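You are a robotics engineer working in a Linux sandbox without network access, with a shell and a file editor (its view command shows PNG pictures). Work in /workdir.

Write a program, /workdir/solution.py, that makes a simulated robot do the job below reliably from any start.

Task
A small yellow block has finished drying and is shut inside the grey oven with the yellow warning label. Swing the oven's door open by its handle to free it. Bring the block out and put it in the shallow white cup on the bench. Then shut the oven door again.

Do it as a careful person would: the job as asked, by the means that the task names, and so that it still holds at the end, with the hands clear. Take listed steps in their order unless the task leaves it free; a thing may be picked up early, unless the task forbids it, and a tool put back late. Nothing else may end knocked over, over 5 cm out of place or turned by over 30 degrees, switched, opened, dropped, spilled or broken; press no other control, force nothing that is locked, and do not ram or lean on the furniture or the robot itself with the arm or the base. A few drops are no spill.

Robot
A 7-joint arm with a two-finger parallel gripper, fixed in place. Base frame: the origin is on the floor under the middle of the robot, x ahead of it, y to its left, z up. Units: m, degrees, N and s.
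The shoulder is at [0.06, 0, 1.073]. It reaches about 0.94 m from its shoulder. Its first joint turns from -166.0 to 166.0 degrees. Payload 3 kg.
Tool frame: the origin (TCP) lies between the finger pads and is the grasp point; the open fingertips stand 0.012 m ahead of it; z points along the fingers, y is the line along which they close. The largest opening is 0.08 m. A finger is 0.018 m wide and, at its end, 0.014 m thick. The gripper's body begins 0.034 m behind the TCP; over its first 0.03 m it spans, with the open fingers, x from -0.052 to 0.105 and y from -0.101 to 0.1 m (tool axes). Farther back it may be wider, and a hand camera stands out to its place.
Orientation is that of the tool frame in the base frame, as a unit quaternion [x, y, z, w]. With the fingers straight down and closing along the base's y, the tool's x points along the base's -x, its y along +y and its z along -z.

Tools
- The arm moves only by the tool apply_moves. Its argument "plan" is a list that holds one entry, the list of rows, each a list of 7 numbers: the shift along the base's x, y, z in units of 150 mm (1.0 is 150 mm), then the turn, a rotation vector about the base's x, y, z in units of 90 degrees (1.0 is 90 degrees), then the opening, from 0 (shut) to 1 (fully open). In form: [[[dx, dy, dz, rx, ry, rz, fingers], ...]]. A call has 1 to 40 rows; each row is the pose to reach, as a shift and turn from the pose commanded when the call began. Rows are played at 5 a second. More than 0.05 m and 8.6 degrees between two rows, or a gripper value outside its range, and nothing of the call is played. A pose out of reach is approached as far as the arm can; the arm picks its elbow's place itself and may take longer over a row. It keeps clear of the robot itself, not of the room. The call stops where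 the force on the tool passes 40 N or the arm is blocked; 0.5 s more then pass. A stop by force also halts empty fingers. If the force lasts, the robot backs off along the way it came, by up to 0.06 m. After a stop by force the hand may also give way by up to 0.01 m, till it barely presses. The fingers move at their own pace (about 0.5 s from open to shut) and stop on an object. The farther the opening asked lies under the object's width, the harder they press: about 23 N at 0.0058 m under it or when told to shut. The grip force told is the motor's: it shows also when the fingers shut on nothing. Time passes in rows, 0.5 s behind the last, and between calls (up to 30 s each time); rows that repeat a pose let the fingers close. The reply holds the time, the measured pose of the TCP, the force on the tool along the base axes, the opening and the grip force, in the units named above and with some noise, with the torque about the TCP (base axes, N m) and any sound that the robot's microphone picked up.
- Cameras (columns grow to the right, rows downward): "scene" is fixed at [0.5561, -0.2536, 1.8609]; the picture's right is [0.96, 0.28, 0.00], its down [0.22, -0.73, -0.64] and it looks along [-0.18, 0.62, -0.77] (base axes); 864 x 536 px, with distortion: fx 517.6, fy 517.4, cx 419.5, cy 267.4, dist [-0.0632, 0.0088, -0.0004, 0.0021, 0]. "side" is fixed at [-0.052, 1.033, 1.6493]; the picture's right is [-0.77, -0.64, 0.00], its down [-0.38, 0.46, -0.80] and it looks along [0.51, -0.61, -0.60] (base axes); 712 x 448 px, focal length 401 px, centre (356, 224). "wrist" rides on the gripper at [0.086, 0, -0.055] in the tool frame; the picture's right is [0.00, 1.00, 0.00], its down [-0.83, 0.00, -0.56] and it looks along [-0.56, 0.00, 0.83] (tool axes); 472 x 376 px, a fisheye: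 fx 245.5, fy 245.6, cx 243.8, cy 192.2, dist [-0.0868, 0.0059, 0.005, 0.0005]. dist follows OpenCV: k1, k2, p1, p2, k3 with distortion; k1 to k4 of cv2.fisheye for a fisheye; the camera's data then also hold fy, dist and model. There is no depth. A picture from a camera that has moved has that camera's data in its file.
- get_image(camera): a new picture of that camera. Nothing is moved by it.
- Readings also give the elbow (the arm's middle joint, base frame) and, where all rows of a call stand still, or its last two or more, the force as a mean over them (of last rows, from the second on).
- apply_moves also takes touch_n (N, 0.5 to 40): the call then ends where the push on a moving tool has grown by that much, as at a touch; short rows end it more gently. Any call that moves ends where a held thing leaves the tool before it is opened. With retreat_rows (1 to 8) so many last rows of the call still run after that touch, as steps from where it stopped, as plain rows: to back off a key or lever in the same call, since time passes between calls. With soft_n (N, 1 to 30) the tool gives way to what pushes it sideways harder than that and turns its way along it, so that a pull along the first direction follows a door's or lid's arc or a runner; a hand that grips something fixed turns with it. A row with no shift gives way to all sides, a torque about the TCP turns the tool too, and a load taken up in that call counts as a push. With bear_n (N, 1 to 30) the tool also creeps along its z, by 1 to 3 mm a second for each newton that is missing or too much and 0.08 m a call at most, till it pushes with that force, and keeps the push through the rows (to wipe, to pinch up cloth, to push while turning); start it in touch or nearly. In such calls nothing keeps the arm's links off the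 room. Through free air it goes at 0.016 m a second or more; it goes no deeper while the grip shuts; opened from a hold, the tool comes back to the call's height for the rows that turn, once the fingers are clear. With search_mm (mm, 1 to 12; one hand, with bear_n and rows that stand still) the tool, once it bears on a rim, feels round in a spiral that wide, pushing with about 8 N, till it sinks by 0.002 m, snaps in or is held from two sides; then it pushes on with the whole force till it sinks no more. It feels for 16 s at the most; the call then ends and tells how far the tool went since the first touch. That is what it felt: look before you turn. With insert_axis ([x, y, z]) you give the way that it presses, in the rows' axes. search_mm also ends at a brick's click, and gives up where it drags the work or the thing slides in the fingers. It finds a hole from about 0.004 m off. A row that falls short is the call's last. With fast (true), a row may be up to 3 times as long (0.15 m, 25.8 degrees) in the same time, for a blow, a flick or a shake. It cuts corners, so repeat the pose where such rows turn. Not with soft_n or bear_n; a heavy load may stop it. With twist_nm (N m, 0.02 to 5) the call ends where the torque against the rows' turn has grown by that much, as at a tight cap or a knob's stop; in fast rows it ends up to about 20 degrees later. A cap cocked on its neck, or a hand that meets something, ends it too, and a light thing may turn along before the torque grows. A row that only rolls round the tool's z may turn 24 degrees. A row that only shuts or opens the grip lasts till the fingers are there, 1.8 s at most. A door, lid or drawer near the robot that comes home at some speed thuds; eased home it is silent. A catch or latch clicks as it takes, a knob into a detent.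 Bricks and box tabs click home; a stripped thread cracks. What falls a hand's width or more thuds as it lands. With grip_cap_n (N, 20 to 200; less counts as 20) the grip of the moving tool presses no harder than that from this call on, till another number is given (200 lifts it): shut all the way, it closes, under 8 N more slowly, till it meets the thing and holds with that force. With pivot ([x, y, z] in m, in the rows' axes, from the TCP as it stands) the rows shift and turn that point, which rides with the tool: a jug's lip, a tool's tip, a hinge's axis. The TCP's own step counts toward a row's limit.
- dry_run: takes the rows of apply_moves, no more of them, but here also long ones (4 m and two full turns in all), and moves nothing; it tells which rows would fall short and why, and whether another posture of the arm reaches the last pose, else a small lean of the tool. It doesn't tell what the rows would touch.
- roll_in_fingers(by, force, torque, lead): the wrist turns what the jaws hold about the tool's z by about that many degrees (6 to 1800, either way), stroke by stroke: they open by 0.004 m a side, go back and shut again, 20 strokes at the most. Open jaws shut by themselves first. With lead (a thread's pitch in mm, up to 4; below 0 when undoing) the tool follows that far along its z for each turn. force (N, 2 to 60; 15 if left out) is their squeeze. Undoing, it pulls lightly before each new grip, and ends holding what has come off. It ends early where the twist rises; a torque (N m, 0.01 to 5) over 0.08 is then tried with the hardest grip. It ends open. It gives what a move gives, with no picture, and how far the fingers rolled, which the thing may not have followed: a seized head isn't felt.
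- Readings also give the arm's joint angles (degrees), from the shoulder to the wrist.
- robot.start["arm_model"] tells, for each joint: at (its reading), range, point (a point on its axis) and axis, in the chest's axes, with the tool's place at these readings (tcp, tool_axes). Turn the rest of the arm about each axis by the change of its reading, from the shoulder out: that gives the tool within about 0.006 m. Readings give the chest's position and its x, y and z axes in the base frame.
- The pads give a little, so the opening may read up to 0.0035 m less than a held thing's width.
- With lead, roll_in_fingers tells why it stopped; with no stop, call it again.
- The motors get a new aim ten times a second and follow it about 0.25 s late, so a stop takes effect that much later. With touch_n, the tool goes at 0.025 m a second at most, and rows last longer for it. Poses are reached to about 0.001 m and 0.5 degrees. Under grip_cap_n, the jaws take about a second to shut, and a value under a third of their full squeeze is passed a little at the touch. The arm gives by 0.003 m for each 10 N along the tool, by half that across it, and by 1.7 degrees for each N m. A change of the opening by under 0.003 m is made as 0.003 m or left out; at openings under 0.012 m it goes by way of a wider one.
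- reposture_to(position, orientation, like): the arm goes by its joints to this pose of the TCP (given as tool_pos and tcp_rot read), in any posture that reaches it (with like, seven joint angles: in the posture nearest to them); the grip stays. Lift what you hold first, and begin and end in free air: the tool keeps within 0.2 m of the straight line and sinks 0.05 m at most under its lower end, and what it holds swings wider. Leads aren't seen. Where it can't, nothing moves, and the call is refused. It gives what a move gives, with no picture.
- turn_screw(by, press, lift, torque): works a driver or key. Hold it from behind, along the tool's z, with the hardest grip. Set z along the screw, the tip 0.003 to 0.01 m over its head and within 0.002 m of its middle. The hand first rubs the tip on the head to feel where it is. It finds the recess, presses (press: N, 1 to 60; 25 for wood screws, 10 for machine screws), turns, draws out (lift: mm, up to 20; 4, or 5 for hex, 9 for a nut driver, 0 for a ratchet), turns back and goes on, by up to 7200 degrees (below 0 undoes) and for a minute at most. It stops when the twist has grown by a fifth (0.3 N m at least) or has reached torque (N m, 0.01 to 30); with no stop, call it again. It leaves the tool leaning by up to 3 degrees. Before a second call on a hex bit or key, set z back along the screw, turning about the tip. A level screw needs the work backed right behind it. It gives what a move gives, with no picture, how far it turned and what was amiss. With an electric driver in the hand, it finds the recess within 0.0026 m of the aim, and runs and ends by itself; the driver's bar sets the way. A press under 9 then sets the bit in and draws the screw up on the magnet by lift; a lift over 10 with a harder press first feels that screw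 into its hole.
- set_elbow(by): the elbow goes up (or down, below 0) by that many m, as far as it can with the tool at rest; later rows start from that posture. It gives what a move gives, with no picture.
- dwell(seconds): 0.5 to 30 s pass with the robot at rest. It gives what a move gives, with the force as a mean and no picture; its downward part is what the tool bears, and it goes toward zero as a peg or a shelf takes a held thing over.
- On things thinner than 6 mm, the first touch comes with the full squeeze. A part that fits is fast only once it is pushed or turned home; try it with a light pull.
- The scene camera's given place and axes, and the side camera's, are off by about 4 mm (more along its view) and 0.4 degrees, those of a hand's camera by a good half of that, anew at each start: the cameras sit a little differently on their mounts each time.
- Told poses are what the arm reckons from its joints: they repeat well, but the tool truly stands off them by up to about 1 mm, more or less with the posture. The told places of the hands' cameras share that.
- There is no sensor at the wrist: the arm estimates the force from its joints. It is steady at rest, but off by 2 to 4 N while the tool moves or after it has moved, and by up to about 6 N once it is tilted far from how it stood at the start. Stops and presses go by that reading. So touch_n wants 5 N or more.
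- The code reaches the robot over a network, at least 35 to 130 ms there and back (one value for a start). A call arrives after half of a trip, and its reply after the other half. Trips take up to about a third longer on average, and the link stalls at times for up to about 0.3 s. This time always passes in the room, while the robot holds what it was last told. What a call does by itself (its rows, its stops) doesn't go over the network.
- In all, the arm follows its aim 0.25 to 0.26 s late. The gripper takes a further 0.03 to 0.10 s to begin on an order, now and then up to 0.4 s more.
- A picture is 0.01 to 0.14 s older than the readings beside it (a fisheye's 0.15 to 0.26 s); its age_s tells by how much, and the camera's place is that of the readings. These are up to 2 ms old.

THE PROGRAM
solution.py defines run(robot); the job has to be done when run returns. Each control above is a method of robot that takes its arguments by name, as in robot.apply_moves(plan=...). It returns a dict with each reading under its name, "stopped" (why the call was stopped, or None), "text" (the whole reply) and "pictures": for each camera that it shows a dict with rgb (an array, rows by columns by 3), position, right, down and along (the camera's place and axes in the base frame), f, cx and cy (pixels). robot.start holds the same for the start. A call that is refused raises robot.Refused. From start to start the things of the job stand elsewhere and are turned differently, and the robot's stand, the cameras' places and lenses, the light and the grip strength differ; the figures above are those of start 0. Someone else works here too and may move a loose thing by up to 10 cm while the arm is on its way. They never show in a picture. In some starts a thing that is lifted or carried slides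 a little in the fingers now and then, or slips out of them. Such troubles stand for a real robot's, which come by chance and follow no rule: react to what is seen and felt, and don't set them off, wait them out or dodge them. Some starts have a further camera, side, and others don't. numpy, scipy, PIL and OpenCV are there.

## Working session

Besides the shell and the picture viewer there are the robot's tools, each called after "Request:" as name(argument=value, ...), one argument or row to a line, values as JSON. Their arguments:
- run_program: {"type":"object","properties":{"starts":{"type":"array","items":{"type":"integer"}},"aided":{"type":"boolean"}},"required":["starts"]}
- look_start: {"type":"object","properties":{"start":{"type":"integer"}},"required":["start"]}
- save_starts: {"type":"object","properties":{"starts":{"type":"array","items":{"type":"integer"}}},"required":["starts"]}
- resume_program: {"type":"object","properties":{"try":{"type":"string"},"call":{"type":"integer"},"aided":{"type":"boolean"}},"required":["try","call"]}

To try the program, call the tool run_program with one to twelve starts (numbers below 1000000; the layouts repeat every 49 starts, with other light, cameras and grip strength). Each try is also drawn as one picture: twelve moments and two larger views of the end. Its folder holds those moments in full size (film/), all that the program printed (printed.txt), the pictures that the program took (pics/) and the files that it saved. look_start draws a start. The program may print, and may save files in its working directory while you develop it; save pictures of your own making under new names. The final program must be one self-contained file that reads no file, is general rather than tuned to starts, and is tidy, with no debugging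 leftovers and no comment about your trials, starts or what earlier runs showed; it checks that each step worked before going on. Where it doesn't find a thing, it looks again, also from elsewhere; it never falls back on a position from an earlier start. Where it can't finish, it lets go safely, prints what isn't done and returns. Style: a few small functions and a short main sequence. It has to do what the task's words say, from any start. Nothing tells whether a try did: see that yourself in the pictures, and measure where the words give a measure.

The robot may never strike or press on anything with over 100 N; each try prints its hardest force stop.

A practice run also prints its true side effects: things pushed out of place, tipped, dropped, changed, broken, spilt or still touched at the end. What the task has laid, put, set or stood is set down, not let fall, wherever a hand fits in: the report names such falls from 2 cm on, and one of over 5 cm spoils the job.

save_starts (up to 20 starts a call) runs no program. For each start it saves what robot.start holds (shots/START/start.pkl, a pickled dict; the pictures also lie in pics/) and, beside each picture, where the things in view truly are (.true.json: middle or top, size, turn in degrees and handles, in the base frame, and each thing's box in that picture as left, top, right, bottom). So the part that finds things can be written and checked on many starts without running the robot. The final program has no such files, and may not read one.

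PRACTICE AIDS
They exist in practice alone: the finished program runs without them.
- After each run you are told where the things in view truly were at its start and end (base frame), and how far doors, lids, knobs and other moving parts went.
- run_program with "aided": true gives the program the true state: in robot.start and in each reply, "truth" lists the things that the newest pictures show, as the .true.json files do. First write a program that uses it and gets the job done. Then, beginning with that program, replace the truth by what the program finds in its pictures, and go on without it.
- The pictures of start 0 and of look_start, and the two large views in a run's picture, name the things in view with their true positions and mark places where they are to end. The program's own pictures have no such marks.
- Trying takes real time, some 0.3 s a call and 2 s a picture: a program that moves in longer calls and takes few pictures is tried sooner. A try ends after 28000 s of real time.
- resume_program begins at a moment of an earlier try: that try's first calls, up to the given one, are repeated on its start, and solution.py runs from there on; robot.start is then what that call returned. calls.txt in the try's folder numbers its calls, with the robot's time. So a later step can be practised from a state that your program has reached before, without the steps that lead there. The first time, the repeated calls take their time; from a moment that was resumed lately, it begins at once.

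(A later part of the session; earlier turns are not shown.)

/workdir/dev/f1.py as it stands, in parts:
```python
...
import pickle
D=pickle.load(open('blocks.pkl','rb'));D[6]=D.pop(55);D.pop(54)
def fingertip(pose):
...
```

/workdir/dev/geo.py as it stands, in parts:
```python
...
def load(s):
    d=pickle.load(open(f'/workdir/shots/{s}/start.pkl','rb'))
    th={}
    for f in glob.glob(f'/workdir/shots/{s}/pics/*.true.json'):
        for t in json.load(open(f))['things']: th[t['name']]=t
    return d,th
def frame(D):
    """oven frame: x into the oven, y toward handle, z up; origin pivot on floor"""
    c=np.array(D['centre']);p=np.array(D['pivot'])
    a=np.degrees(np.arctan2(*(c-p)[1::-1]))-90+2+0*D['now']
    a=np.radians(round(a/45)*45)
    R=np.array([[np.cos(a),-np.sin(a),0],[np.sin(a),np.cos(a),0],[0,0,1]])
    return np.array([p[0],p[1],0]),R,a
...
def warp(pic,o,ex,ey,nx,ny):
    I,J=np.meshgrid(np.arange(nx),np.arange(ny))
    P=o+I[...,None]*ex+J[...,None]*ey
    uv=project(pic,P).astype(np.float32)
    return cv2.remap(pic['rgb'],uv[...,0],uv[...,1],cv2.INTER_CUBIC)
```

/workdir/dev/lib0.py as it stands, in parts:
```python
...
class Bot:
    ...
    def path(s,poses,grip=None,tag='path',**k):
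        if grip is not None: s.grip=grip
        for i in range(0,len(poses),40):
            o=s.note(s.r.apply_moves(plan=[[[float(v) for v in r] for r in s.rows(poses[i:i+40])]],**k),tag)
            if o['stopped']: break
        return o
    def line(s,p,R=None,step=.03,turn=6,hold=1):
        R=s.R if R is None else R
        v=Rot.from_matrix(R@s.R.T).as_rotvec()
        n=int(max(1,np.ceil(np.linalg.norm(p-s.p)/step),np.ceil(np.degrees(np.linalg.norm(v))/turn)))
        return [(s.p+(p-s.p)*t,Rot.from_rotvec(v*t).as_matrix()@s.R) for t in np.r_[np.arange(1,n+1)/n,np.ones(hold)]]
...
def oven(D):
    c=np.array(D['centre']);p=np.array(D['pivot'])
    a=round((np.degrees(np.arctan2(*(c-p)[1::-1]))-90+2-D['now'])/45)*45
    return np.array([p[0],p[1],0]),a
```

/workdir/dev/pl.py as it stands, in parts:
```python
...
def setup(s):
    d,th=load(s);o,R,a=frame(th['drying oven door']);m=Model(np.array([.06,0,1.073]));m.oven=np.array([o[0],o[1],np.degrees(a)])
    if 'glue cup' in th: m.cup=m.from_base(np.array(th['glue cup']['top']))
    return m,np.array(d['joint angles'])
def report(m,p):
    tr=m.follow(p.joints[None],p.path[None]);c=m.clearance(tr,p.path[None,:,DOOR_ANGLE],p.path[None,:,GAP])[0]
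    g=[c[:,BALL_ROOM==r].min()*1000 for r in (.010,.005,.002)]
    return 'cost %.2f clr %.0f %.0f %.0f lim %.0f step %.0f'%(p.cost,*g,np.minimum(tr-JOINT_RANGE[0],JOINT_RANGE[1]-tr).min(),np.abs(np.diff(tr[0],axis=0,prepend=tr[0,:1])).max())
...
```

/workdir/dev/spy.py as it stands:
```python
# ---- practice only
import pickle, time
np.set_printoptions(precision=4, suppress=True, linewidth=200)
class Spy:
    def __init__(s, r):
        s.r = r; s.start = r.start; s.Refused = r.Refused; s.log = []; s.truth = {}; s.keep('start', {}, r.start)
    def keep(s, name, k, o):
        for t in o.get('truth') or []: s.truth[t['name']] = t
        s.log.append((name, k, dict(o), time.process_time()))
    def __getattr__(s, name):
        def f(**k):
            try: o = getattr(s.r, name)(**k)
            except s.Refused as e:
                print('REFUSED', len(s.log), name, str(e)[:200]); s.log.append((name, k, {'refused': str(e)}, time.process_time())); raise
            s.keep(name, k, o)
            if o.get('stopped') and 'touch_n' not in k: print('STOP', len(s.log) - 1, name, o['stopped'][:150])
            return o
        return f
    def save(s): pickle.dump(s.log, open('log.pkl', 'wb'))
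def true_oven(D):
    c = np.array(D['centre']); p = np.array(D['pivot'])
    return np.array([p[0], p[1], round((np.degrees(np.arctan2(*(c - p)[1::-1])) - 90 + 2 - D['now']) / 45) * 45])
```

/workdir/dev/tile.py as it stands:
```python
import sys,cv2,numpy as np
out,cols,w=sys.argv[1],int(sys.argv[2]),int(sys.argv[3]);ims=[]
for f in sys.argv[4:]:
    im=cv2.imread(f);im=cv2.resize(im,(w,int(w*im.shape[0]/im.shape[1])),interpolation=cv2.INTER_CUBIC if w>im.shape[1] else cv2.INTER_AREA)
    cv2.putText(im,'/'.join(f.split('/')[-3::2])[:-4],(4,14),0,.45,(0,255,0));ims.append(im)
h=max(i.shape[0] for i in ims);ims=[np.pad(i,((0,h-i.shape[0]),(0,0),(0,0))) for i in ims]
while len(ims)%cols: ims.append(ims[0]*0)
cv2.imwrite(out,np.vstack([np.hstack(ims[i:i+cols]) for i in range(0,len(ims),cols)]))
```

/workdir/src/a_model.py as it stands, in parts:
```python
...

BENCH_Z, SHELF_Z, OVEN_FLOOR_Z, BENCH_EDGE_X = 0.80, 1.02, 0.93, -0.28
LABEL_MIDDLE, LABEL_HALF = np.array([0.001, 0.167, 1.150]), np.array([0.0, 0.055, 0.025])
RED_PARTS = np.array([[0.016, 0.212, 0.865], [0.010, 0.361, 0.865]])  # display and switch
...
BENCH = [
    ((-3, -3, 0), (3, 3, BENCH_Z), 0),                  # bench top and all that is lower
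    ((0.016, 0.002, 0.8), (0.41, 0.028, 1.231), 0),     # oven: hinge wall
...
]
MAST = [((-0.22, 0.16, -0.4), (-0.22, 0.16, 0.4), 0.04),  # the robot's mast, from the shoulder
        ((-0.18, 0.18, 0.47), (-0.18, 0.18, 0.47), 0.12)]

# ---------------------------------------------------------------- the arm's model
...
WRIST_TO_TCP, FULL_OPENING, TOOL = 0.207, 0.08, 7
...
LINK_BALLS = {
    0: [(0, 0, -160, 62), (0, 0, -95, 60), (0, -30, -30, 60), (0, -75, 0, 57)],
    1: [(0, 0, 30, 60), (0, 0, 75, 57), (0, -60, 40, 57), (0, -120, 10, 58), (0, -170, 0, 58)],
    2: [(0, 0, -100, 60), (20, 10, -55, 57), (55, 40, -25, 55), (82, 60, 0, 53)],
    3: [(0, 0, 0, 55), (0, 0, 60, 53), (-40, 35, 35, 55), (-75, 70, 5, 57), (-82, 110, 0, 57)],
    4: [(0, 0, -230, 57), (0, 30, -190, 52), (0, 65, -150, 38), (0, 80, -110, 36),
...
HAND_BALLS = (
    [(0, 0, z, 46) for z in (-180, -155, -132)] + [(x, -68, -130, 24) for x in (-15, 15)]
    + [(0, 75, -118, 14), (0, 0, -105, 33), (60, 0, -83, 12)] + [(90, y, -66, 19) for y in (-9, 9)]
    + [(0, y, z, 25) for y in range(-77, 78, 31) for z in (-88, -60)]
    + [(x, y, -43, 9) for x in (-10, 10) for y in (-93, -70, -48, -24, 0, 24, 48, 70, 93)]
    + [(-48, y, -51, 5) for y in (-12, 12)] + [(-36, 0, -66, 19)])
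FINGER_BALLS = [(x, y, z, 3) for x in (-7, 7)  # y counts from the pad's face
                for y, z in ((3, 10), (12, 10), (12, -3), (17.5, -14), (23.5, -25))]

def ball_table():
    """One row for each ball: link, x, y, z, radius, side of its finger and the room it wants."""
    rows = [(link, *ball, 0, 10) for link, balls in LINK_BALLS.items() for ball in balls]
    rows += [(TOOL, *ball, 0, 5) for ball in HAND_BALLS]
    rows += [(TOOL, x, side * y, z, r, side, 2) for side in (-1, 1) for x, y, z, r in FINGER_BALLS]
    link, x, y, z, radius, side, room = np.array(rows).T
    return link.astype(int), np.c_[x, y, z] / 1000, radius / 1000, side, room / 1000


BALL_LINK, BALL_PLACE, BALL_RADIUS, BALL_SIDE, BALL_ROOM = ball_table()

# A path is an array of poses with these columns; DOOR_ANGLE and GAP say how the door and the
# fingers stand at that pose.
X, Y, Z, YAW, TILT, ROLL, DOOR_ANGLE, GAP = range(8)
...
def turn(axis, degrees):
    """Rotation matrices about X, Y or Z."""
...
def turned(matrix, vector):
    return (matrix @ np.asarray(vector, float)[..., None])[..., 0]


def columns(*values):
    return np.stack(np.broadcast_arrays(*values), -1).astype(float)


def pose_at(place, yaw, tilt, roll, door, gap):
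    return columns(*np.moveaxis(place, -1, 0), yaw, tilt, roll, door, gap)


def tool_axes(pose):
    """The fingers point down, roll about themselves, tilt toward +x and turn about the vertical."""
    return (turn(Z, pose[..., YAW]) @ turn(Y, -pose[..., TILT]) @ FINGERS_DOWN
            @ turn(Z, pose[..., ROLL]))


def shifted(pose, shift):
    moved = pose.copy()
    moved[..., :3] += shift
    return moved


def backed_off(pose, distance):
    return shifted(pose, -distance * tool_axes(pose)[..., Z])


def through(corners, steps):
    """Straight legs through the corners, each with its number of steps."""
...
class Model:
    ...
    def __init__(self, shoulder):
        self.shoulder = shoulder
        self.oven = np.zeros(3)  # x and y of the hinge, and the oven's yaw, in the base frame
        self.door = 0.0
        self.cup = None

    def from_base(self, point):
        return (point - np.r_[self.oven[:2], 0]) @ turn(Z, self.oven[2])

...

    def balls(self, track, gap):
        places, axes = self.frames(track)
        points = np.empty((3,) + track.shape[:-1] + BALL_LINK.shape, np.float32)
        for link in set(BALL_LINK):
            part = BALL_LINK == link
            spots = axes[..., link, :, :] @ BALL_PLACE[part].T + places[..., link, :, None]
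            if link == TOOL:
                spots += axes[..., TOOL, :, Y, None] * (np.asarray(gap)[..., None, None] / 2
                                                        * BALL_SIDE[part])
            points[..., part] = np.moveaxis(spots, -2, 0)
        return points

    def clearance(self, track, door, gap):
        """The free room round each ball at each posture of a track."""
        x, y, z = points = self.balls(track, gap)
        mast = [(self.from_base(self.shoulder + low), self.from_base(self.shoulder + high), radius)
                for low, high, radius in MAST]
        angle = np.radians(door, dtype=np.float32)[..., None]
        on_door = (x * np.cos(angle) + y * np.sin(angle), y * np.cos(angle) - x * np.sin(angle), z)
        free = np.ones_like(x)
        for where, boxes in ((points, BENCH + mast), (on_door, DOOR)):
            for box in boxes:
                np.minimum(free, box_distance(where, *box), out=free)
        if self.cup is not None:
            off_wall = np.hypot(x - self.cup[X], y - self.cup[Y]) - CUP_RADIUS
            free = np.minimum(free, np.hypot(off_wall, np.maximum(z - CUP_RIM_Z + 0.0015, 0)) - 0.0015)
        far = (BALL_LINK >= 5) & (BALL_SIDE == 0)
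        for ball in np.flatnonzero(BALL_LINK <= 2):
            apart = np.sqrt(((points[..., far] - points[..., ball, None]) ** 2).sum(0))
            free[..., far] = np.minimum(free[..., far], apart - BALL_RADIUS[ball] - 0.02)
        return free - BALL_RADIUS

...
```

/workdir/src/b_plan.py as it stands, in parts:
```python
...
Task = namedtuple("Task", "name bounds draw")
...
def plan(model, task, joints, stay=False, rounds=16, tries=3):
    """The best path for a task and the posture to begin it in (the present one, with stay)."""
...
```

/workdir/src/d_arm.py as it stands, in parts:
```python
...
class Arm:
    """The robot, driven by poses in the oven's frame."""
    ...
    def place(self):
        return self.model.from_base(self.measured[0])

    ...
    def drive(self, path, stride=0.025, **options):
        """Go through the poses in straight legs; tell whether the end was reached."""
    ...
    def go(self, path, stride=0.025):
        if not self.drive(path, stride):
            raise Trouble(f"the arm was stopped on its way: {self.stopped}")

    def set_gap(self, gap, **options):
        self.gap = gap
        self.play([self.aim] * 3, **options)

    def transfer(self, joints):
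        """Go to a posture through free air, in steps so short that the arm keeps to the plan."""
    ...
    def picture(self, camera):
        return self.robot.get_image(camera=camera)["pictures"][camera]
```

```bash
cd /workdir/dev; cat > r4.py <<'EOF'
from ov import *
seen={}
for f in sorted(glob.glob('/workdir/runs/01[456]*/log.pkl')):
    for n,k,o,t in pickle.load(open(f,'rb')):
        for t in o.get('truth') or []:
            if t['name'] not in seen: seen[t['name']]=1;print({k:v for k,v in t.items() if k!='box'})
ims=[]
for s in (20,1,5,11,12,19,25,29,32,37):
    d,th=load(s);o,R,a=frame(th['drying oven door'])
    for cam in ('scene','side'):
        p=d['pictures'][cam];ims.append(warp(p,o+R@np.array([0.05,0.1,.804]),R@np.array([0,-.002,0]),R@np.array([-.002,0,0]),400,200)[:,:,::-1])
ims=[np.ascontiguousarray(i) for i in ims]
for i in ims:
    cv2.line(i,(0,165),(400,165),(0,255,0))
    for y in (110,210,310): cv2.circle(i,(y,112),2,(255,0,0))
cv2.imwrite('t.png',np.vstack([np.hstack(ims[i:i+4]) for i in range(0,20,4)]))
EOF
python3 r4.py
```

```text
{'name': 'drying oven door', 'centre': [0.552, -0.09, 1.073], 'handles': [[0.394, -0.161, 1.14]], 'moves': 'turns', 'axis': [0.0, 0.0, 1.0], 'pivot': [0.762, -0.06, 0.915], 'now': 99.9, 'shut_open': [0.0, 110.0]}
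{'name': 'glue block', 'centre': [0.912, 0.106, 1.032], 'size': [0.05, 0.035, 0.025], 'yaw': 135.0, 'tilt': 0, 'foot_top_z': [1.02, 1.045]}
{'name': 'glue cup', 'top': [0.708, 0.525, 0.804], 'size': [0.063, 0.063], 'yaw': -146.0}
{'name': 'drying oven power switch', 'centre': [0.773, 0.3, 0.864], 'handles': [[0.768, 0.3, 0.864]], 'moves': 'turns', 'axis': [0.0, 1.0, 0.0], 'pivot': [0.775, 0.3, 0.865], 'now': -12.0, 'shut_open': [-12.0, 12.0]}
{'name': 'sample balance side door', 'centre': [0.848, 0.589, 0.992], 'handles': [[0.793, 0.572, 0.998]], 'moves': 'slides', 'axis': [1.0, 0.0, 0.0], 'now': 0.0, 'shut_open': [0.0, 0.108]}
{'name': 'sample balance tare button', 'centre': [0.729, 0.63, 0.861], 'handles': [[0.729, 0.63, 0.862]], 'moves': 'slides', 'axis': [0.38, 0.0, -0.93], 'now': -0.0, 'shut_open': [0.0, 0.002]}
{'name': 'small made-up carton', 'centre': [1.068, 0.19, 1.47], 'size': [0.18, 0.14, 0.1], 'yaw': -90.0, 'tilt': 0, 'foot_top_z': [1.42, 1.52]}
{'name': 'drying oven wall switch', 'centre': [1.142, -0.12, 1.291], 'handles': [[1.137, -0.12, 1.291]], 'moves': 'turns', 'axis': [0.0, 1.0, 0.0], 'pivot': [1.144, -0.12, 1.29], 'now': 12.0, 'shut_open': [-12.0, 12.0]}
{'name': 'board sample', 'centre': [0.588, -0.18, 0.802], 'size': [0.13, 0.13, 0.004], 'yaw': -90.0, 'tilt': 0, 'foot_top_z': [0.8, 0.804]}
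```

View /workdir/dev/t.png

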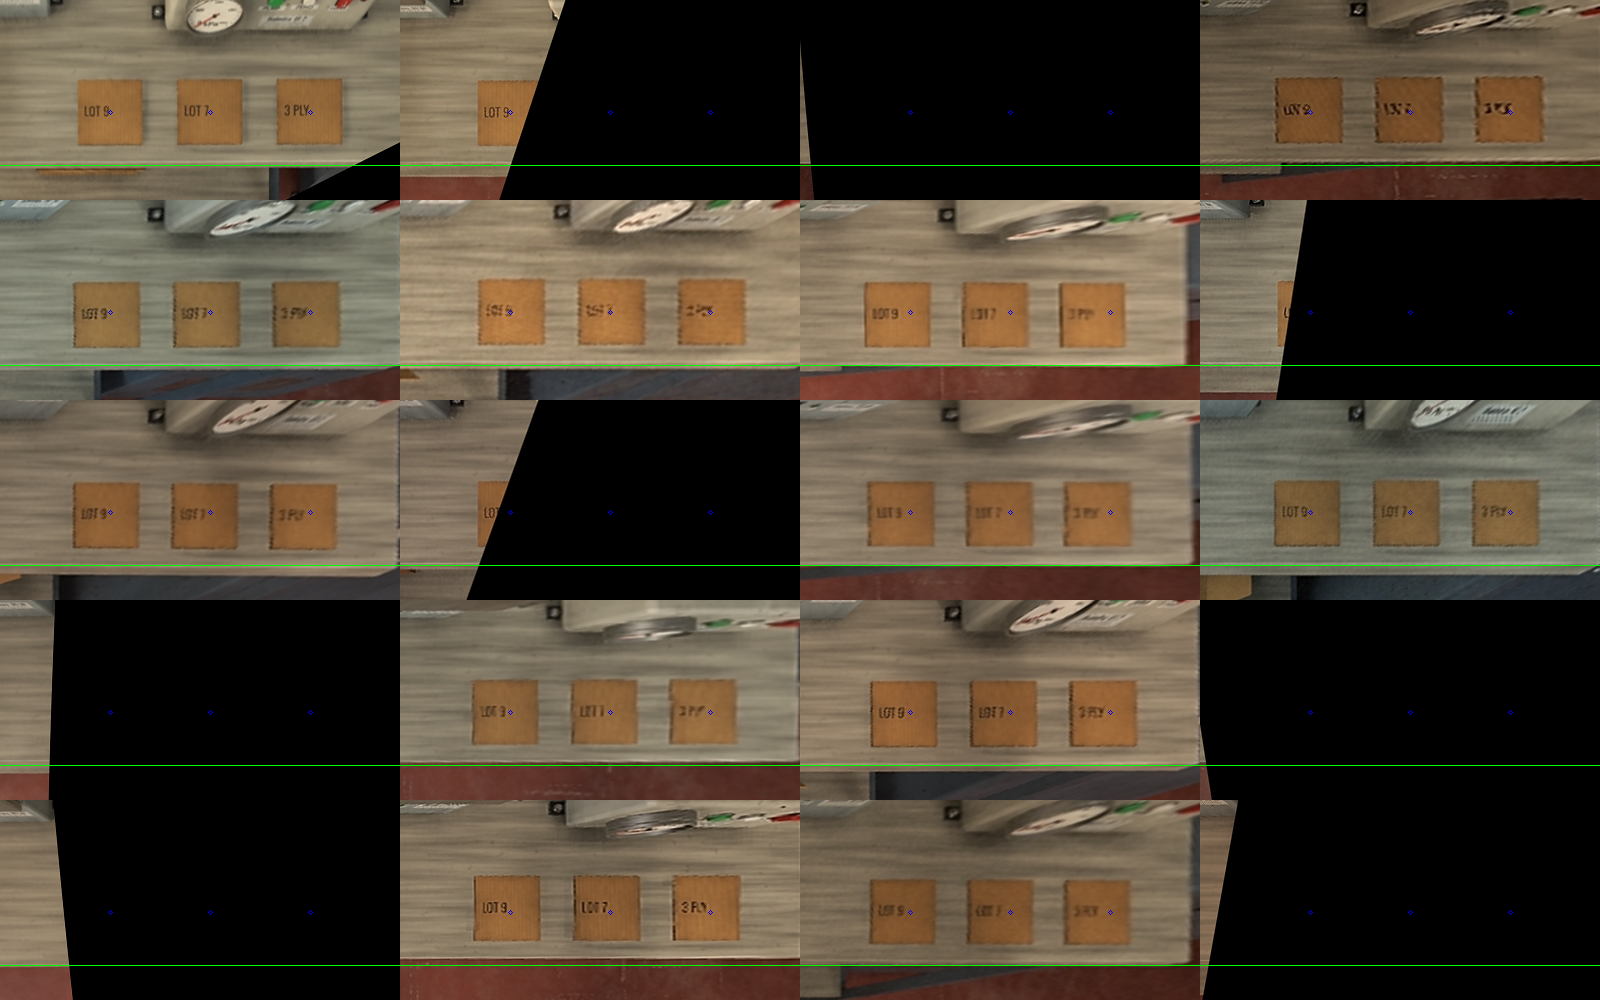

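```bash
cd /workdir; python3 - <<'EOF'
s=open('src/a_model.py').read()
a=s.index("def ball_table");b=s.index("# A path is an array")
s=s[:a]+'''Balls = namedtuple("Balls", "link place radius side room")


def cover(load=()):
    """The robot's balls and the points of a held load, each with the room that it wants."""
    rows = [(link, *ball, 0, 10) for link, balls in LINK_BALLS.items() for ball in balls]
    rows += [(TOOL, *ball, 0, 5) for ball in HAND_BALLS]
    rows += [(TOOL, x, side * y, z, r, side, 2) for side in (-1, 1) for x, y, z, r in FINGER_BALLS]
    rows += [(TOOL, *(1000 * point), 0, 0, 2) for point in load]
    link, x, y, z, radius, side, room = np.array(rows).T
    return Balls(link.astype(int), np.c_[x, y, z] / 1000, radius / 1000, side, room / 1000)


'''+s[b:]
s=s.replace("        self.cup = None\n","        self.cup = None\n        self.balls = cover()\n")
s=s.replace("def balls(self, track, gap)","def ball_places(self, track, gap)").replace("self.balls(track, gap)","self.ball_places(track, gap)")
for k in ("LINK","PLACE","RADIUS","SIDE","ROOM"): s=s.replace("BALL_"+k,"self.balls."+k.lower())
s=s.replace("((-3, -3, 0), (3, 3, BENCH_Z), 0),                  # bench top and all that is lower","((BENCH_EDGE_X, -3, 0), (3, 3, BENCH_Z), 0),        # bench\n    ((-3, -3, 0), (3, 3, 0.62), 0),                     # all that is much lower")
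s=s.replace("0.93, -0.28\n","0.93, -0.284\n")
s=s.replace('''MAST = [((-0.22, 0.16, -0.4), (-0.22, 0.16, 0.4), 0.04),  # the robot's mast, from the shoulder
''','''MAST = [((-0.22, 0.16, -0.4), (-0.22, 0.16, 0.4), 0.04),  # the robot's mast, from the shoulder
        ((0, 0, -0.6), (0, 0, -0.45), 0.22),
''')
open('src/a_model.py','w').write(s)
s=open('dev/pl.py').read().replace("BALL_ROOM","m.balls.room");open('dev/pl.py','w').write(s)
EOF
cat > dev/e7.py <<'EOF'
CARD, SKEW, DEEP, LOW = .13, 12., .005, .011
def card_points(f, u):
    return turned(turn(Y, SKEW), columns(np.asarray(u) - LOW, 0, np.asarray(f) - DEEP))
TIP = card_points(CARD, 0)
def fingertip(pose):
    axes=tool_axes(pose)
    lean=np.clip(-axes[...,Z,Y]/.03,-1,1)
    return turned(axes,columns(.009*np.clip(-axes[...,Z,X]/.03,-1,1),lean*(pose[...,GAP]/2+.014),.012))
def slide_task(m, a, b):
    def draw(yaw, tilt, roll):
        pose = pose_at(np.zeros(3), yaw, tilt, 180 * np.round(roll), m.door, 0)
        p, q = shifted(pose, a - fingertip(pose)), shifted(pose, b - fingertip(pose))
        return through([shifted(p, [0, 0, .05]), p, q, shifted(q, [0, 0, .05])], [1, 2, 1]), (tilt / 40) ** 2
    return Task('slide', [(-90, 90), (-30, 30), (-.49, 1.49)], draw)
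def pinch_task(m, c, yaw):
    def draw(side):
        side = np.sign(side)
        pose = pose_at(np.zeros(3), yaw - side * SKEW, 90, 90 * side, m.door, .03)
        pose = shifted(pose, c - turned(tool_axes(pose), card_points(CARD / 2, CARD / 2)))
        return through([backed_off(pose, .06), pose, shifted(pose, [-.02, 0, .05])], [2, 1]), 0 * side
    return Task('pinch', [(-1, 1)], draw)
def rake_task(m, c, yaw0):
    def draw(yaw,tilt,roll,u,v,share):
        pose=pose_at(np.zeros(3),yaw,tilt,roll,m.door,.004)
        spot=c+turned(turn(Z,yaw0),columns(u,v,.0125))
        press=shifted(pose,spot-turned(tool_axes(pose),TIP))
        way=np.array([.12-c[0],np.clip(c[1],.17,.25)-c[1],0])
        end=shifted(press,share[:,None]*way);up=[0,0,.005]
        out=shifted(end,up);out[:,X]=-.16
        paths=through([out,shifted(end,up),shifted(press,up),press,end],[3,3,1,3])
        off=spot-c
        return paths,3*(1-share)+((off[:,0]-.005)/.012)**2+(u/.03)**2+(v/.013)**2
    return Task('rake',[(-45,45),(55,76),(150,210),(-.018,.018),(-.011,.011),(.3,1)],draw)
def blk(robot, m, cam='wrist', name='glue block'):
    robot.truth.pop(name, None); robot.get_image(camera=cam); b = robot.truth.get(name)
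    return b and (m.from_base(np.array(b['centre'])), (b['yaw'] - m.oven[2] + 90) % 180 - 90, b['tilt'])
def run(robot):
    robot = Spy(robot); arm = Arm(robot); m = arm.model
    robot.get_image(camera='wrist'); robot.get_image(camera='scene')
    D = robot.truth['drying oven door']; m.oven = np.r_[D['pivot'][:2], 0]; m.door = D['now']
    try:
        c, yaw, _ = blk(robot, m); print(c, yaw)
        card = np.array([-.174, -.32, .802]); over = card + [-.085, 0, 0]
        p = plan(m, slide_task(m, card + [.02, 0, .002], over + [.02, 0, .002]), arm.joints); print(p.numbers, p.cost, p.joints)
        arm.transfer(p.joints); arm.set_gap(0.); arm.picture('wrist'); arm.go(shifted(p.path[1], [0, 0, .005]))
        arm.drive(shifted(p.path[1], [0, 0, -.004]), .002, touch_n=5); dz = arm.place()[2] - p.path[1, 2] - .0006; print(dz)
        arm.go(shifted(p.path[1:4], [0, 0, dz]), .01); print(arm.force); arm.go(p.path[4]); arm.picture('wrist')
        p = plan(m, pinch_task(m, over, 0), arm.joints); print(p.numbers, p.cost, p.joints)
        arm.set_gap(.03); arm.transfer(p.joints); arm.picture('wrist'); arm.go(p.path[:3], .01); arm.picture('wrist'); arm.set_gap(0.); print(arm.width, arm.force)
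        arm.go(p.path[3], .01); arm.picture('wrist')
        g = np.linspace(0, CARD, 5); m.balls = cover([card_points(f, u) for f in g for u in g if {f, u} & {0, CARD}])
        p = plan(m, rake_task(m, c, yaw), arm.joints, rounds=24); print(p.numbers, p.cost, p.joints)
        arm.transfer(p.joints); print(arm.width); arm.picture('wrist'); arm.picture('scene'); arm.picture('side'); arm.go(p.path[:7]); print(arm.place() - p.path[6, :3], blk(robot, m))
        for pose in p.path[7:]:
            arm.drive(shifted(pose, [0, 0, -.003]), .006); print(arm.place() - pose[:3], arm.force, arm.stopped, blk(robot, m))
        arm.go(shifted(pose, [0, 0, .005])); print(arm.force, blk(robot, m))
    except (Trouble, robot.Refused) as e: print(e)
    finally: robot.save()
EOF
cat src/a_model.py src/b_plan.py src/d_arm.py dev/spy.py dev/e7.py > solution.py; tail -n 4 runs/011_start37/calls.txt
cat > dev/f2.py <<'EOF'
from pl import *
import pickle
exec(open('e7.py').read())
D=pickle.load(open('blocks.pkl','rb'))
for s in (29,1,11,12,37,32,5,19,25):
    m,q=setup(s);m.door=100.;card=np.array([-.174,-.32,.802]);over=card+[-.085,0,0]
    for t in (slide_task(m,card+[.02,0,.002],over+[.02,0,.002]),pinch_task(m,over,0),rake_task(m,*D[s][:2])):
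        if t.name=='rake': g=np.linspace(0,CARD,5);m.balls=cover([card_points(f,u) for f in g for u in g if {f,u}&{0,CARD}])
        try: p=plan(m,t,q,rounds=24,tries=2);q=p.joints;print(s,t.name,report(m,p),p.numbers,p.joints.round(),flush=True)
        except Trouble as e: print(s,e)
EOF
cd dev; python3 f2.py | tr -s ' '
```

```text
30 54.3 s reposture_to
31 54.4 s get_image
32 54.4 s get_image
33 54.5 s get_image
29 slide cost 1.98 clr 8 41 3 lim 24 step 11 [ 4.329 14.296 0.177] [ 59. -71. -119. 72. -56. 57. -21.]
29 pinch cost 1.42 clr 8 62 21 lim 26 step 7 [0.093] [ 20. -70. -128. 111. 95. 42. -87.]
29 rake cost 2.07 clr 8 9 10 lim 43 step 13 [-28.666 72.113 199.633 0.004 -0.002 1. ] [ 10. 3. -41. 129. -108. 43. -28.]
1 slide cost 1.92 clr 8 43 3 lim 43 step 11 [-28.432 12.606 -0.254] [-57. 52. 34. 84. -38. 43. 18.]
1 pinch cost 1.40 clr 8 62 21 lim 22 step 7 [-0.589] [-111. 63. 50. 126. 82. 48. 97.]
1 rake cost 2.24 clr 8 10 8 lim 19 step 15 [-25.06 72.86 191.199 -0.002 0.002 1. ] [-86. -57. 90. 123. -55. -0. -53.]
11 slide cost 1.91 clr 8 26 3 lim 32 step 11 [54.848 13.945 1.426] [-32. 45. 3. 83. 15. 52. 87.]
11 pinch cost 1.30 clr 8 62 21 lim 25 step 10 [-0.869] [-87. 46. 29. 133. 101. 69. 91.]
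11 rake cost 1.72 clr 8 19 21 lim 18 step 15 [ 29.14 75.509 181.413 0. 0.002 1. ] [-100. -22. 111. 123. 146. 37. 46.]
12 slide cost 1.83 clr 8 44 3 lim 51 step 9 [17.729 12.386 0.325] [-55. 42. 25. 95. -11. 39. -47.]
12 pinch cost 1.35 clr 8 62 21 lim 38 step 8 [0.909] [-113. 57. 44. 127. 108. 54. -97.]
12 rake cost 3.04 clr 8 8 19 lim 16 step 19 [ 25.052 71.667 159.81 0.002 -0.001 1. ] [ 40. -1. -27. 129. 148. 23. 5.]
37 slide cost 1.94 clr 8 41 3 lim 36 step 12 [-7.438 13.849 -0.409] [-62. 59. 40. 75. -36. 47. -11.]
37 pinch cost 1.42 clr 8 62 21 lim 31 step 7 [0.859] [-108. 64. 47. 115. 107. 48. -93.]
37 rake cost 2.82 clr 8 9 19 lim 17 step 18 [ -6.918 71.765 158.949 0.002 -0.001 1. ] [ -12. 8. 26. 121. -132. 29. -62.]
32 slide cost 1.87 clr 8 44 3 lim 50 step 9 [-4.068 12.047 -0.302] [-61. 44. 33. 96. -26. 37. -15.]
32 pinch cost 1.40 clr 8 62 21 lim 35 step 8 [0.298] [-115. 60. 47. 127. 106. 51. -98.]
32 rake cost 4.58 clr 8 9 16 lim 14 step 20 [ 28.421 72.81 185.283 -0.002 -0.002 0.749] [ 38. 0. -25. 130. 146. 26. 32.]
5 slide cost 1.82 clr 8 43 3 lim 50 step 11 [12.358 12.769 -0.027] [-44. 43. 19. 91. -6. 38. -38.]
5 pinch cost 1.38 clr 8 62 21 lim 39 step 8 [0.217] [-102. 54. 41. 130. 120. 60. -103.]
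5 rake cost 4.62 clr 8 10 20 lim 8 step 21 [ -9.683 72.33 160.317 -0.003 -0.001 0.81 ] [ -93. -47. 108. 130. 21. -25. -167.]
19 slide cost 1.91 clr 8 43 3 lim 43 step 11 [-8.519 12.892 -0.275] [-56. 51. 32. 84. -28. 41. -8.]
19 pinch cost 1.42 clr 8 62 21 lim 22 step 8 [-0.109] [-110. 62. 49. 126. 82. 49. 97.]
19 rake cost 5.27 clr 8 9 20 lim 8 step 21 [ -9.007 72.063 159.807 -0.006 -0.001 0.764] [ -13. 7. 25. 122. -132. 29. -60.]
25 slide cost 1.98 clr 8 41 3 lim 35 step 12 [-17.634 13.792 -0.431] [-63. 60. 42. 75. -43. 47. 3.]
25 pinch cost 1.45 clr 8 62 21 lim 31 step 7 [0.911] [-108. 64. 48. 115. 107. 47. -93.]
25 rake cost 8.01 clr 8 9 16 lim 8 step 21 [ 24.03 73.321 179.382 -0.016 -0.005 0.655] [ 51. 9. -43. 123. 144. 28. 34.]
```

```bash
cd /workdir; sed -i 's/((0, 0, -0.6), (0, 0, -0.45), 0.22),/((0, 0, -0.6), (0, 0, -0.56), 0.25),/' src/a_model.py; cat src/a_model.py src/b_plan.py src/d_arm.py dev/spy.py dev/e7.py > solution.py
```

```text
(no output)
```

Request:
resume_program(
  try="runs/011_start37",
  call=30,
  aided=true,
)

```text
start 37: the program ran to its end; ended at 120 s after 49 calls; force stops 0; side effects: none; picture: runs/017_start37/film.png
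truly, at the start (base frame, m): drying oven door middle [0.869, 0.102, 1.073], turned to 0.0 degrees (shut 0.0, open 110.0); glue cup top [0.663, 0.422, 0.804], turned 8.0 degrees
truly, at the end (base frame, m): drying oven door middle [0.652, -0.139, 1.073], turned to 99.7 degrees (shut 0.0, open 110.0); glue block middle [1.093, 0.134, 1.032], turned -17.0 degrees; glue cup top [0.663, 0.422, 0.804], turned 8.0 degrees; drying oven power switch middle [0.873, 0.25, 0.864], turned to -12.0 degrees (shut -12.0, open 12.0); sample balance side door middle [0.948, 0.539, 0.992], slid to 0.0 (shut 0.0, open 0.108); glue cup middle [0.663, 0.422, 0.823], turned 8.0 degrees
truly, parts that move: drying oven door turns from 0 (shut) to 110 (open) degrees: 0 at the start, 0 to 99.8 on the way, 99.7 at the end; small made-up carton front flap turns from 0 (shut) to 150 (open) degrees: 100 at the start, 100 to 100 on the way, 100 at the end; drying oven power switch turns from -12 (shut) to 12 (open) degrees: -12 at the start, -12 to -12 on the way, -12 at the end; sample balance side door slides from 0 (shut) to 108 (open) mm: 0 at the start, 0 to 0 on the way, 0 at the end; sample balance tare button slides from 0 (shut) to 2 (open) mm: -0 at the start, -0 to -0 on the way, -0 at the end; sample clamp lever turns from 0 (shut) to 80 (open) degrees: 0 at the start, 0 to 0 on the way, 0 at the end; pressure gauge needle turns from 0 (shut) to 270 (open) degrees: -0 at the start, -0 to -0 on the way, -0 at the end; pump button slides from 0 (shut) to 3 (open) mm: -0 at the start, -0 to -0 on the way, -0 at the end
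[0.231 0.244 1.032] -17.0
[18.0398 16.4531  0.4713] 1.332711050089257 [-51.3423  53.4798  22.5352  74.2084  -5.9066  45.4103 -53.1511]
-0.0001576926099878356
[-0.2 -1.5  2.8]
[0.4302] 0.3426296192027152 [-97.9285  56.0395  36.8634 115.6729 112.8378  57.1521 -89.6602]
0.0 [ 0.4 -7.6 -3.3]
[ -7.267   72.6634 159.1558   0.0017  -0.0002   1.    ] 2.0753147197529196 [  -9.3577    7.7603   23.9225  121.7636 -132.7623   30.0607  -60.4058]
0.0
[-0.0006 -0.0004 -0.    ] (array([0.231, 0.244, 1.032]), np.float64(-17.0), 0)
[ 0.0002  0.0006 -0.0032] [ 0.8 -5.6 -3.3] None (array([0.231, 0.244, 1.032]), np.float64(-17.0), 0)
[-0.0001 -0.0006 -0.0028] [ 0.6 -6.5 -3.2] None (array([0.231, 0.244, 1.032]), np.float64(-17.0), 0)
[-0.     -0.0002 -0.0028] [ 1.1 -7.1 -2.5] None (array([0.231, 0.244, 1.032]), np.float64(-17.0), 0)
[ 0.0002  0.0006 -0.0031] [ 0.7 -6.2 -2.4] None (array([0.231, 0.244, 1.032]), np.float64(-17.0), 0)
[ 0.3 -5.8 -4.6] (array([0.231, 0.244, 1.032]), np.float64(-17.0), 0)
```

View /workdir/runs/017_start37/film.png

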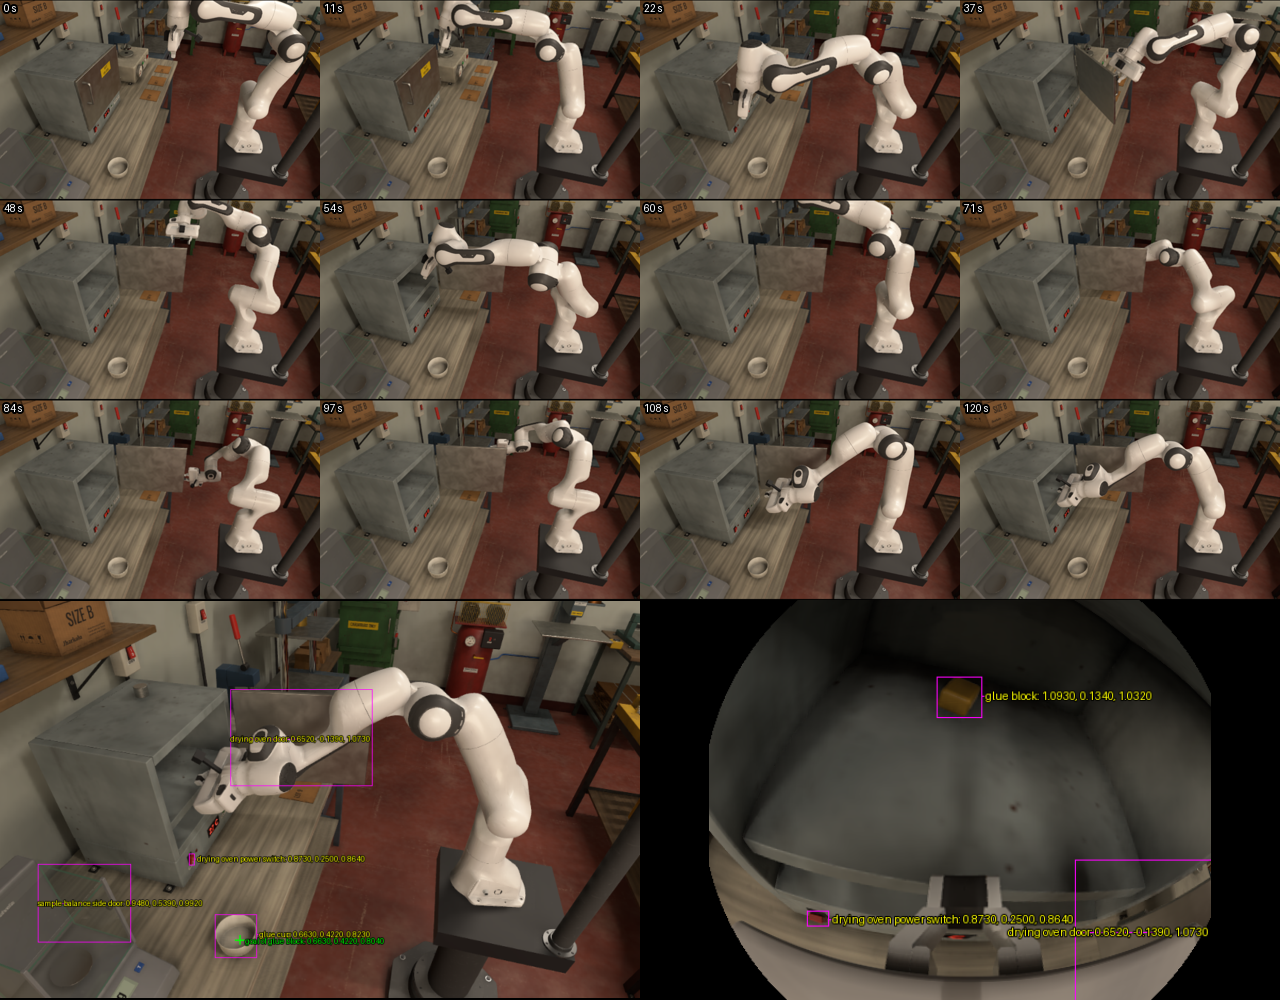

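```bash
cd /workdir; python3 dev/tile.py dev/t.png 3 472 $(ls runs/017_start37/pics/*wrist.png | sed -n 3,8p)
```

```text
(no output)
```

View /workdir/dev/t.png

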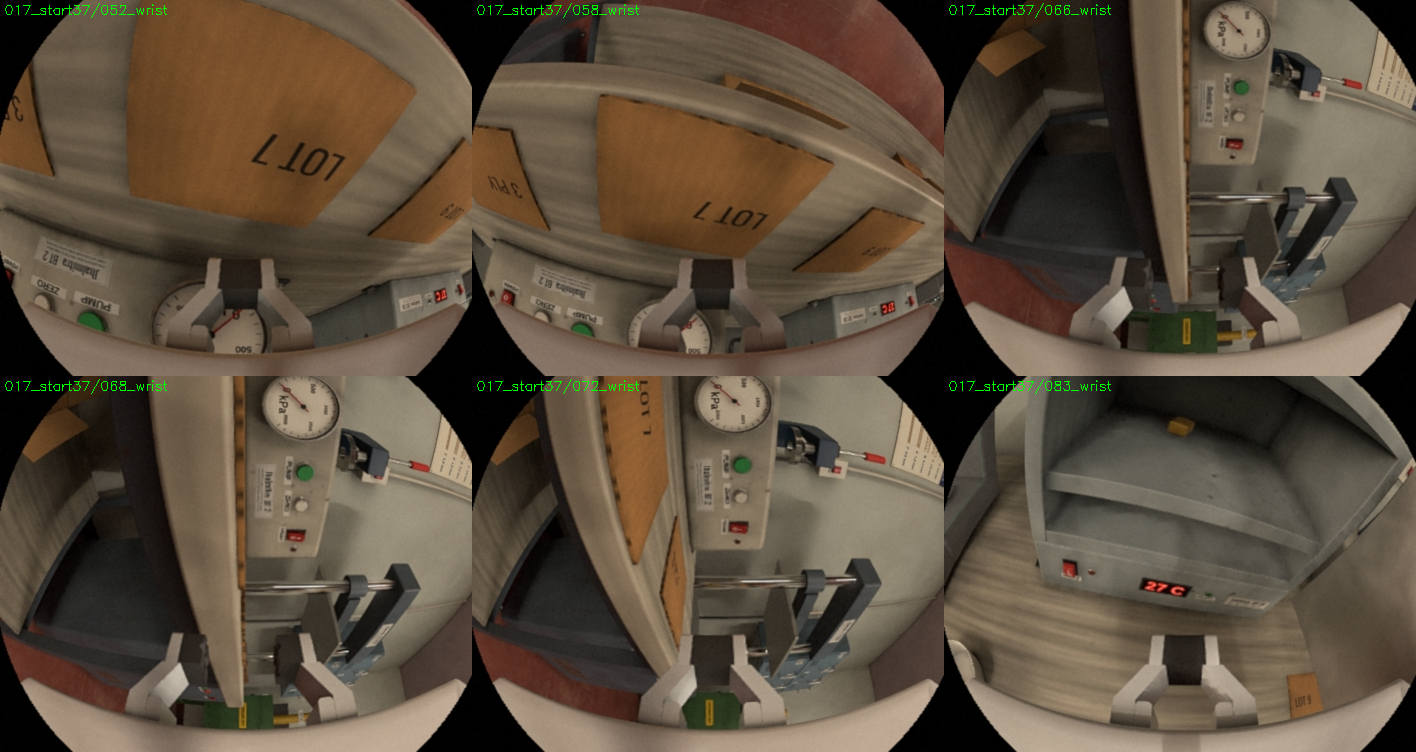

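```bash
cd /workdir/dev; cat > r5.py <<'EOF'
from ov import *
L=pickle.load(open('/workdir/runs/017_start37/log.pkl','rb'));ims=[]
for i,(n,k,o,t) in enumerate(L):
    if n=='get_image' and 5<i<30:
        print(i,[(t['name'],t.get('centre')) for t in o['truth'] if 'sample' in t['name'] and 'bal' not in t['name']])
        p=o['pictures']['wrist'];ims.append(np.ascontiguousarray(warp(p,np.array([.862,-.11,0])+np.array([-.05,-.1,.804]),np.array([0,-.001,0]),np.array([-.001,0,0]),450,300)[:,:,::-1]))
    if n=='apply_moves' and 5<i<18: print(i,o['tool_pos'],o['ft_force'],o['stopped'])
for i in ims: cv2.rectangle(i,(155,59),(285,189),(0,255,0));cv2.line(i,(0,234),(450,234),(255,0,0))
cv2.imwrite('t.png',np.hstack(ims[:2]))
EOF
python3 r5.py
```

```text
9 [0.7121, -0.4287, 0.868] [-0.7, -0.6, 0.0] None
10 [('board sample', [0.688, -0.43, 0.802]), ('board sample', [0.688, -0.23, 0.802]), ('board sample', [0.688, -0.63, 0.802])]
11 [0.7139, -0.4288, 0.8231] [-0.6, -0.8, -0.9] None
12 [0.7129, -0.4285, 0.8185] [0.0, -0.9, -0.1] stopped in row 5: the force on the tool changed by as much as was asked; the commanded pose now lies on the row's line, as far along as the tool got
13 [0.6277, -0.4279, 0.8186] [-0.2, -1.5, 2.8] None
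14 [0.6285, -0.4286, 0.8671] [1.1, -1.5, -1.5] None
15 [('board sample', [0.659, -0.432, 0.802]), ('board sample', [0.688, -0.23, 0.802]), ('board sample', [0.688, -0.63, 0.802])]
16 [0.6286, -0.4286, 0.867] [1.3, -1.3, -1.5] None
21 [('board sample', [0.659, -0.432, 0.802]), ('board sample', [0.688, -0.63, 0.802]), ('board sample', [0.688, -0.23, 0.802])]
23 [('board sample', [0.659, -0.432, 0.802]), ('board sample', [0.688, -0.63, 0.802]), ('board sample', [0.688, -0.23, 0.802])]
26 [('board sample', [0.659, -0.432, 0.802]), ('board sample', [0.688, -0.63, 0.802]), ('board sample', [0.688, -0.23, 0.802])]
```

View /workdir/dev/t.png

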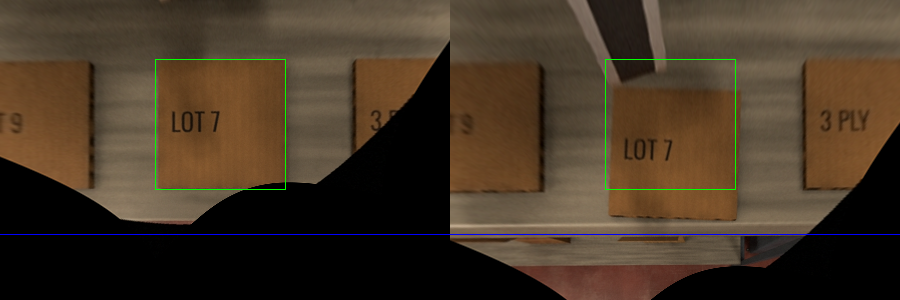

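```bash
cd /workdir; sed -i 's/0.93, -0.284/0.93, -0.276/' src/a_model.py; python3 - <<'EOF'
s=open('dev/e7.py').read()
s=s.replace("- .0006; print(dz)","- .0022; print(dz)").replace("[-.085, 0, 0]","[-.078, 0, 0]")
s=s.replace("        p = plan(m, pinch_task(m, over, 0)","        b = min((t for t in robot.log[-1][2]['truth'] if t['name'] == 'board sample'), key=lambda t: np.linalg.norm(m.from_base(np.array(t['centre'])) - over)); over = m.from_base(np.array(b['centre'])); print(over, b['yaw'])\n        p = plan(m, pinch_task(m, over, (b['yaw'] + 45) % 90 - 45)")
open('dev/e7.py','w').write(s)
EOF
cat src/a_model.py src/b_plan.py src/d_arm.py dev/spy.py dev/e7.py > solution.py
```

```text
(no output)
```

Request:
resume_program(
  try="runs/011_start37",
  call=30,
  aided=true,
)

```text
start 37: the program ran to its end; ended at 74 s after 15 calls; force stops 0; side effects: none; picture: runs/018_start37/film.png
truly, at the start (base frame, m): drying oven door middle [0.869, 0.102, 1.073], turned to 0.0 degrees (shut 0.0, open 110.0); glue cup top [0.663, 0.422, 0.804], turned 8.0 degrees
truly, at the end (base frame, m): drying oven door middle [0.652, -0.139, 1.073], turned to 99.7 degrees (shut 0.0, open 110.0); glue cup top [0.663, 0.422, 0.804], turned 8.0 degrees; board sample middle [0.653, -0.433, 0.802], turned -92.0 degrees; board sample middle [0.688, -0.23, 0.802], turned -90.0 degrees; board sample middle [0.688, -0.63, 0.802], turned -90.0 degrees; pump button middle [0.844, -0.53, 0.895], slid to -0.0 (shut 0.0, open 0.003); gauge zero button middle [0.844, -0.59, 0.895], slid to -0.0 (shut 0.0, open 0.003); board strength tester power switch middle [0.843, -0.655, 0.894], turned to -12.0 degrees (shut -12.0, open 12.0); sample clamp ring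 middle [0.988, -0.53, 1.042], slid to 0.0 (shut 0.0, open 0.042)
truly, parts that move: drying oven door turns from 0 (shut) to 110 (open) degrees: 0 at the start, 0 to 99.7 on the way, 99.7 at the end; drying oven power switch turns from -12 (shut) to 12 (open) degrees: -12 at the start, -12 to -12 on the way, -12 at the end; sample clamp lever turns from 0 (shut) to 80 (open) degrees: 0 at the start, 0 to 0 on the way, 0 at the end; pressure gauge needle turns from 0 (shut) to 270 (open) degrees: -0 at the start, -0 to -0 on the way, -0 at the end; pump button slides from 0 (shut) to 3 (open) mm: -0 at the start, -0 to -0 on the way, -0 at the end; gauge zero button slides from 0 (shut) to 3 (open) mm: -0 at the start, -0 to -0 on the way, -0 at the end; board strength tester power switch turns from -12 (shut) to 12 (open) degrees: -12 at the start, -12 to -12 on the way, -12 at the end; sample clamp ring slides from 0 (shut) to 42 (open) mm: 0 at the start, 0 to 0 on the way, 0 at the end
[0.231 0.244 1.032] -17.0
[20.5216 16.1034  0.4764] 1.310733758549273 [-50.3652  53.5839  21.3044  73.2686  -4.4392  46.6888 -56.3102]
-0.0014254973335072955
[ 1.5 -1.5  4.5]
[-0.209 -0.323  0.802] -92.0
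there is no clear way to pinch
```

```bash
cd /workdir; python3 - <<'EOF'
s=open('dev/e7.py').read()
a=s.index("def slide_task");b=s.index("def pinch_task")
s=s[:a]+'''def slide_task(m, a, b):
    def draw(tilt, roll):
        pose = pose_at(np.zeros(3), 0 if b[0] < a[0] else 180, tilt, 180 * np.round(roll), m.door, .06)
        p, q = shifted(pose, a - fingertip(pose)), shifted(pose, b - fingertip(pose))
        return through([shifted(p, [0, 0, .05]), p, q, shifted(q, [0, 0, .05])], [1, 2, 1]), (tilt / 40) ** 2
    return Task('slide', [(3, 25), (-.49, 1.49)], draw)
'''+s[b:]
s=s.replace("slide_task(m, card + [.02, 0, .002], over + [.02, 0, .002])","slide_task(m, card + [.075, 0, .001], over + [.065, 0, .001])").replace("[-.078, 0, 0]","[-.075, 0, 0]")
s=s.replace("arm.transfer(p.joints); arm.set_gap(0.); arm.picture('wrist'); arm.go(shifted(p.path[1], [0, 0, .005]))","arm.transfer(p.joints); arm.set_gap(0.06); arm.picture('wrist'); arm.go(shifted(p.path[1], [0, 0, .002]))")
s=s.replace("[0, 0, -.004]), .002, touch_n=5)","[0, 0, -.007]), .002, touch_n=5)").replace("- .0022; print(dz)","+ .0005; print(dz)")
open('dev/e7.py','w').write(s)
EOF
cat src/a_model.py src/b_plan.py src/d_arm.py dev/spy.py dev/e7.py > solution.py
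```

```text
(no output)
```

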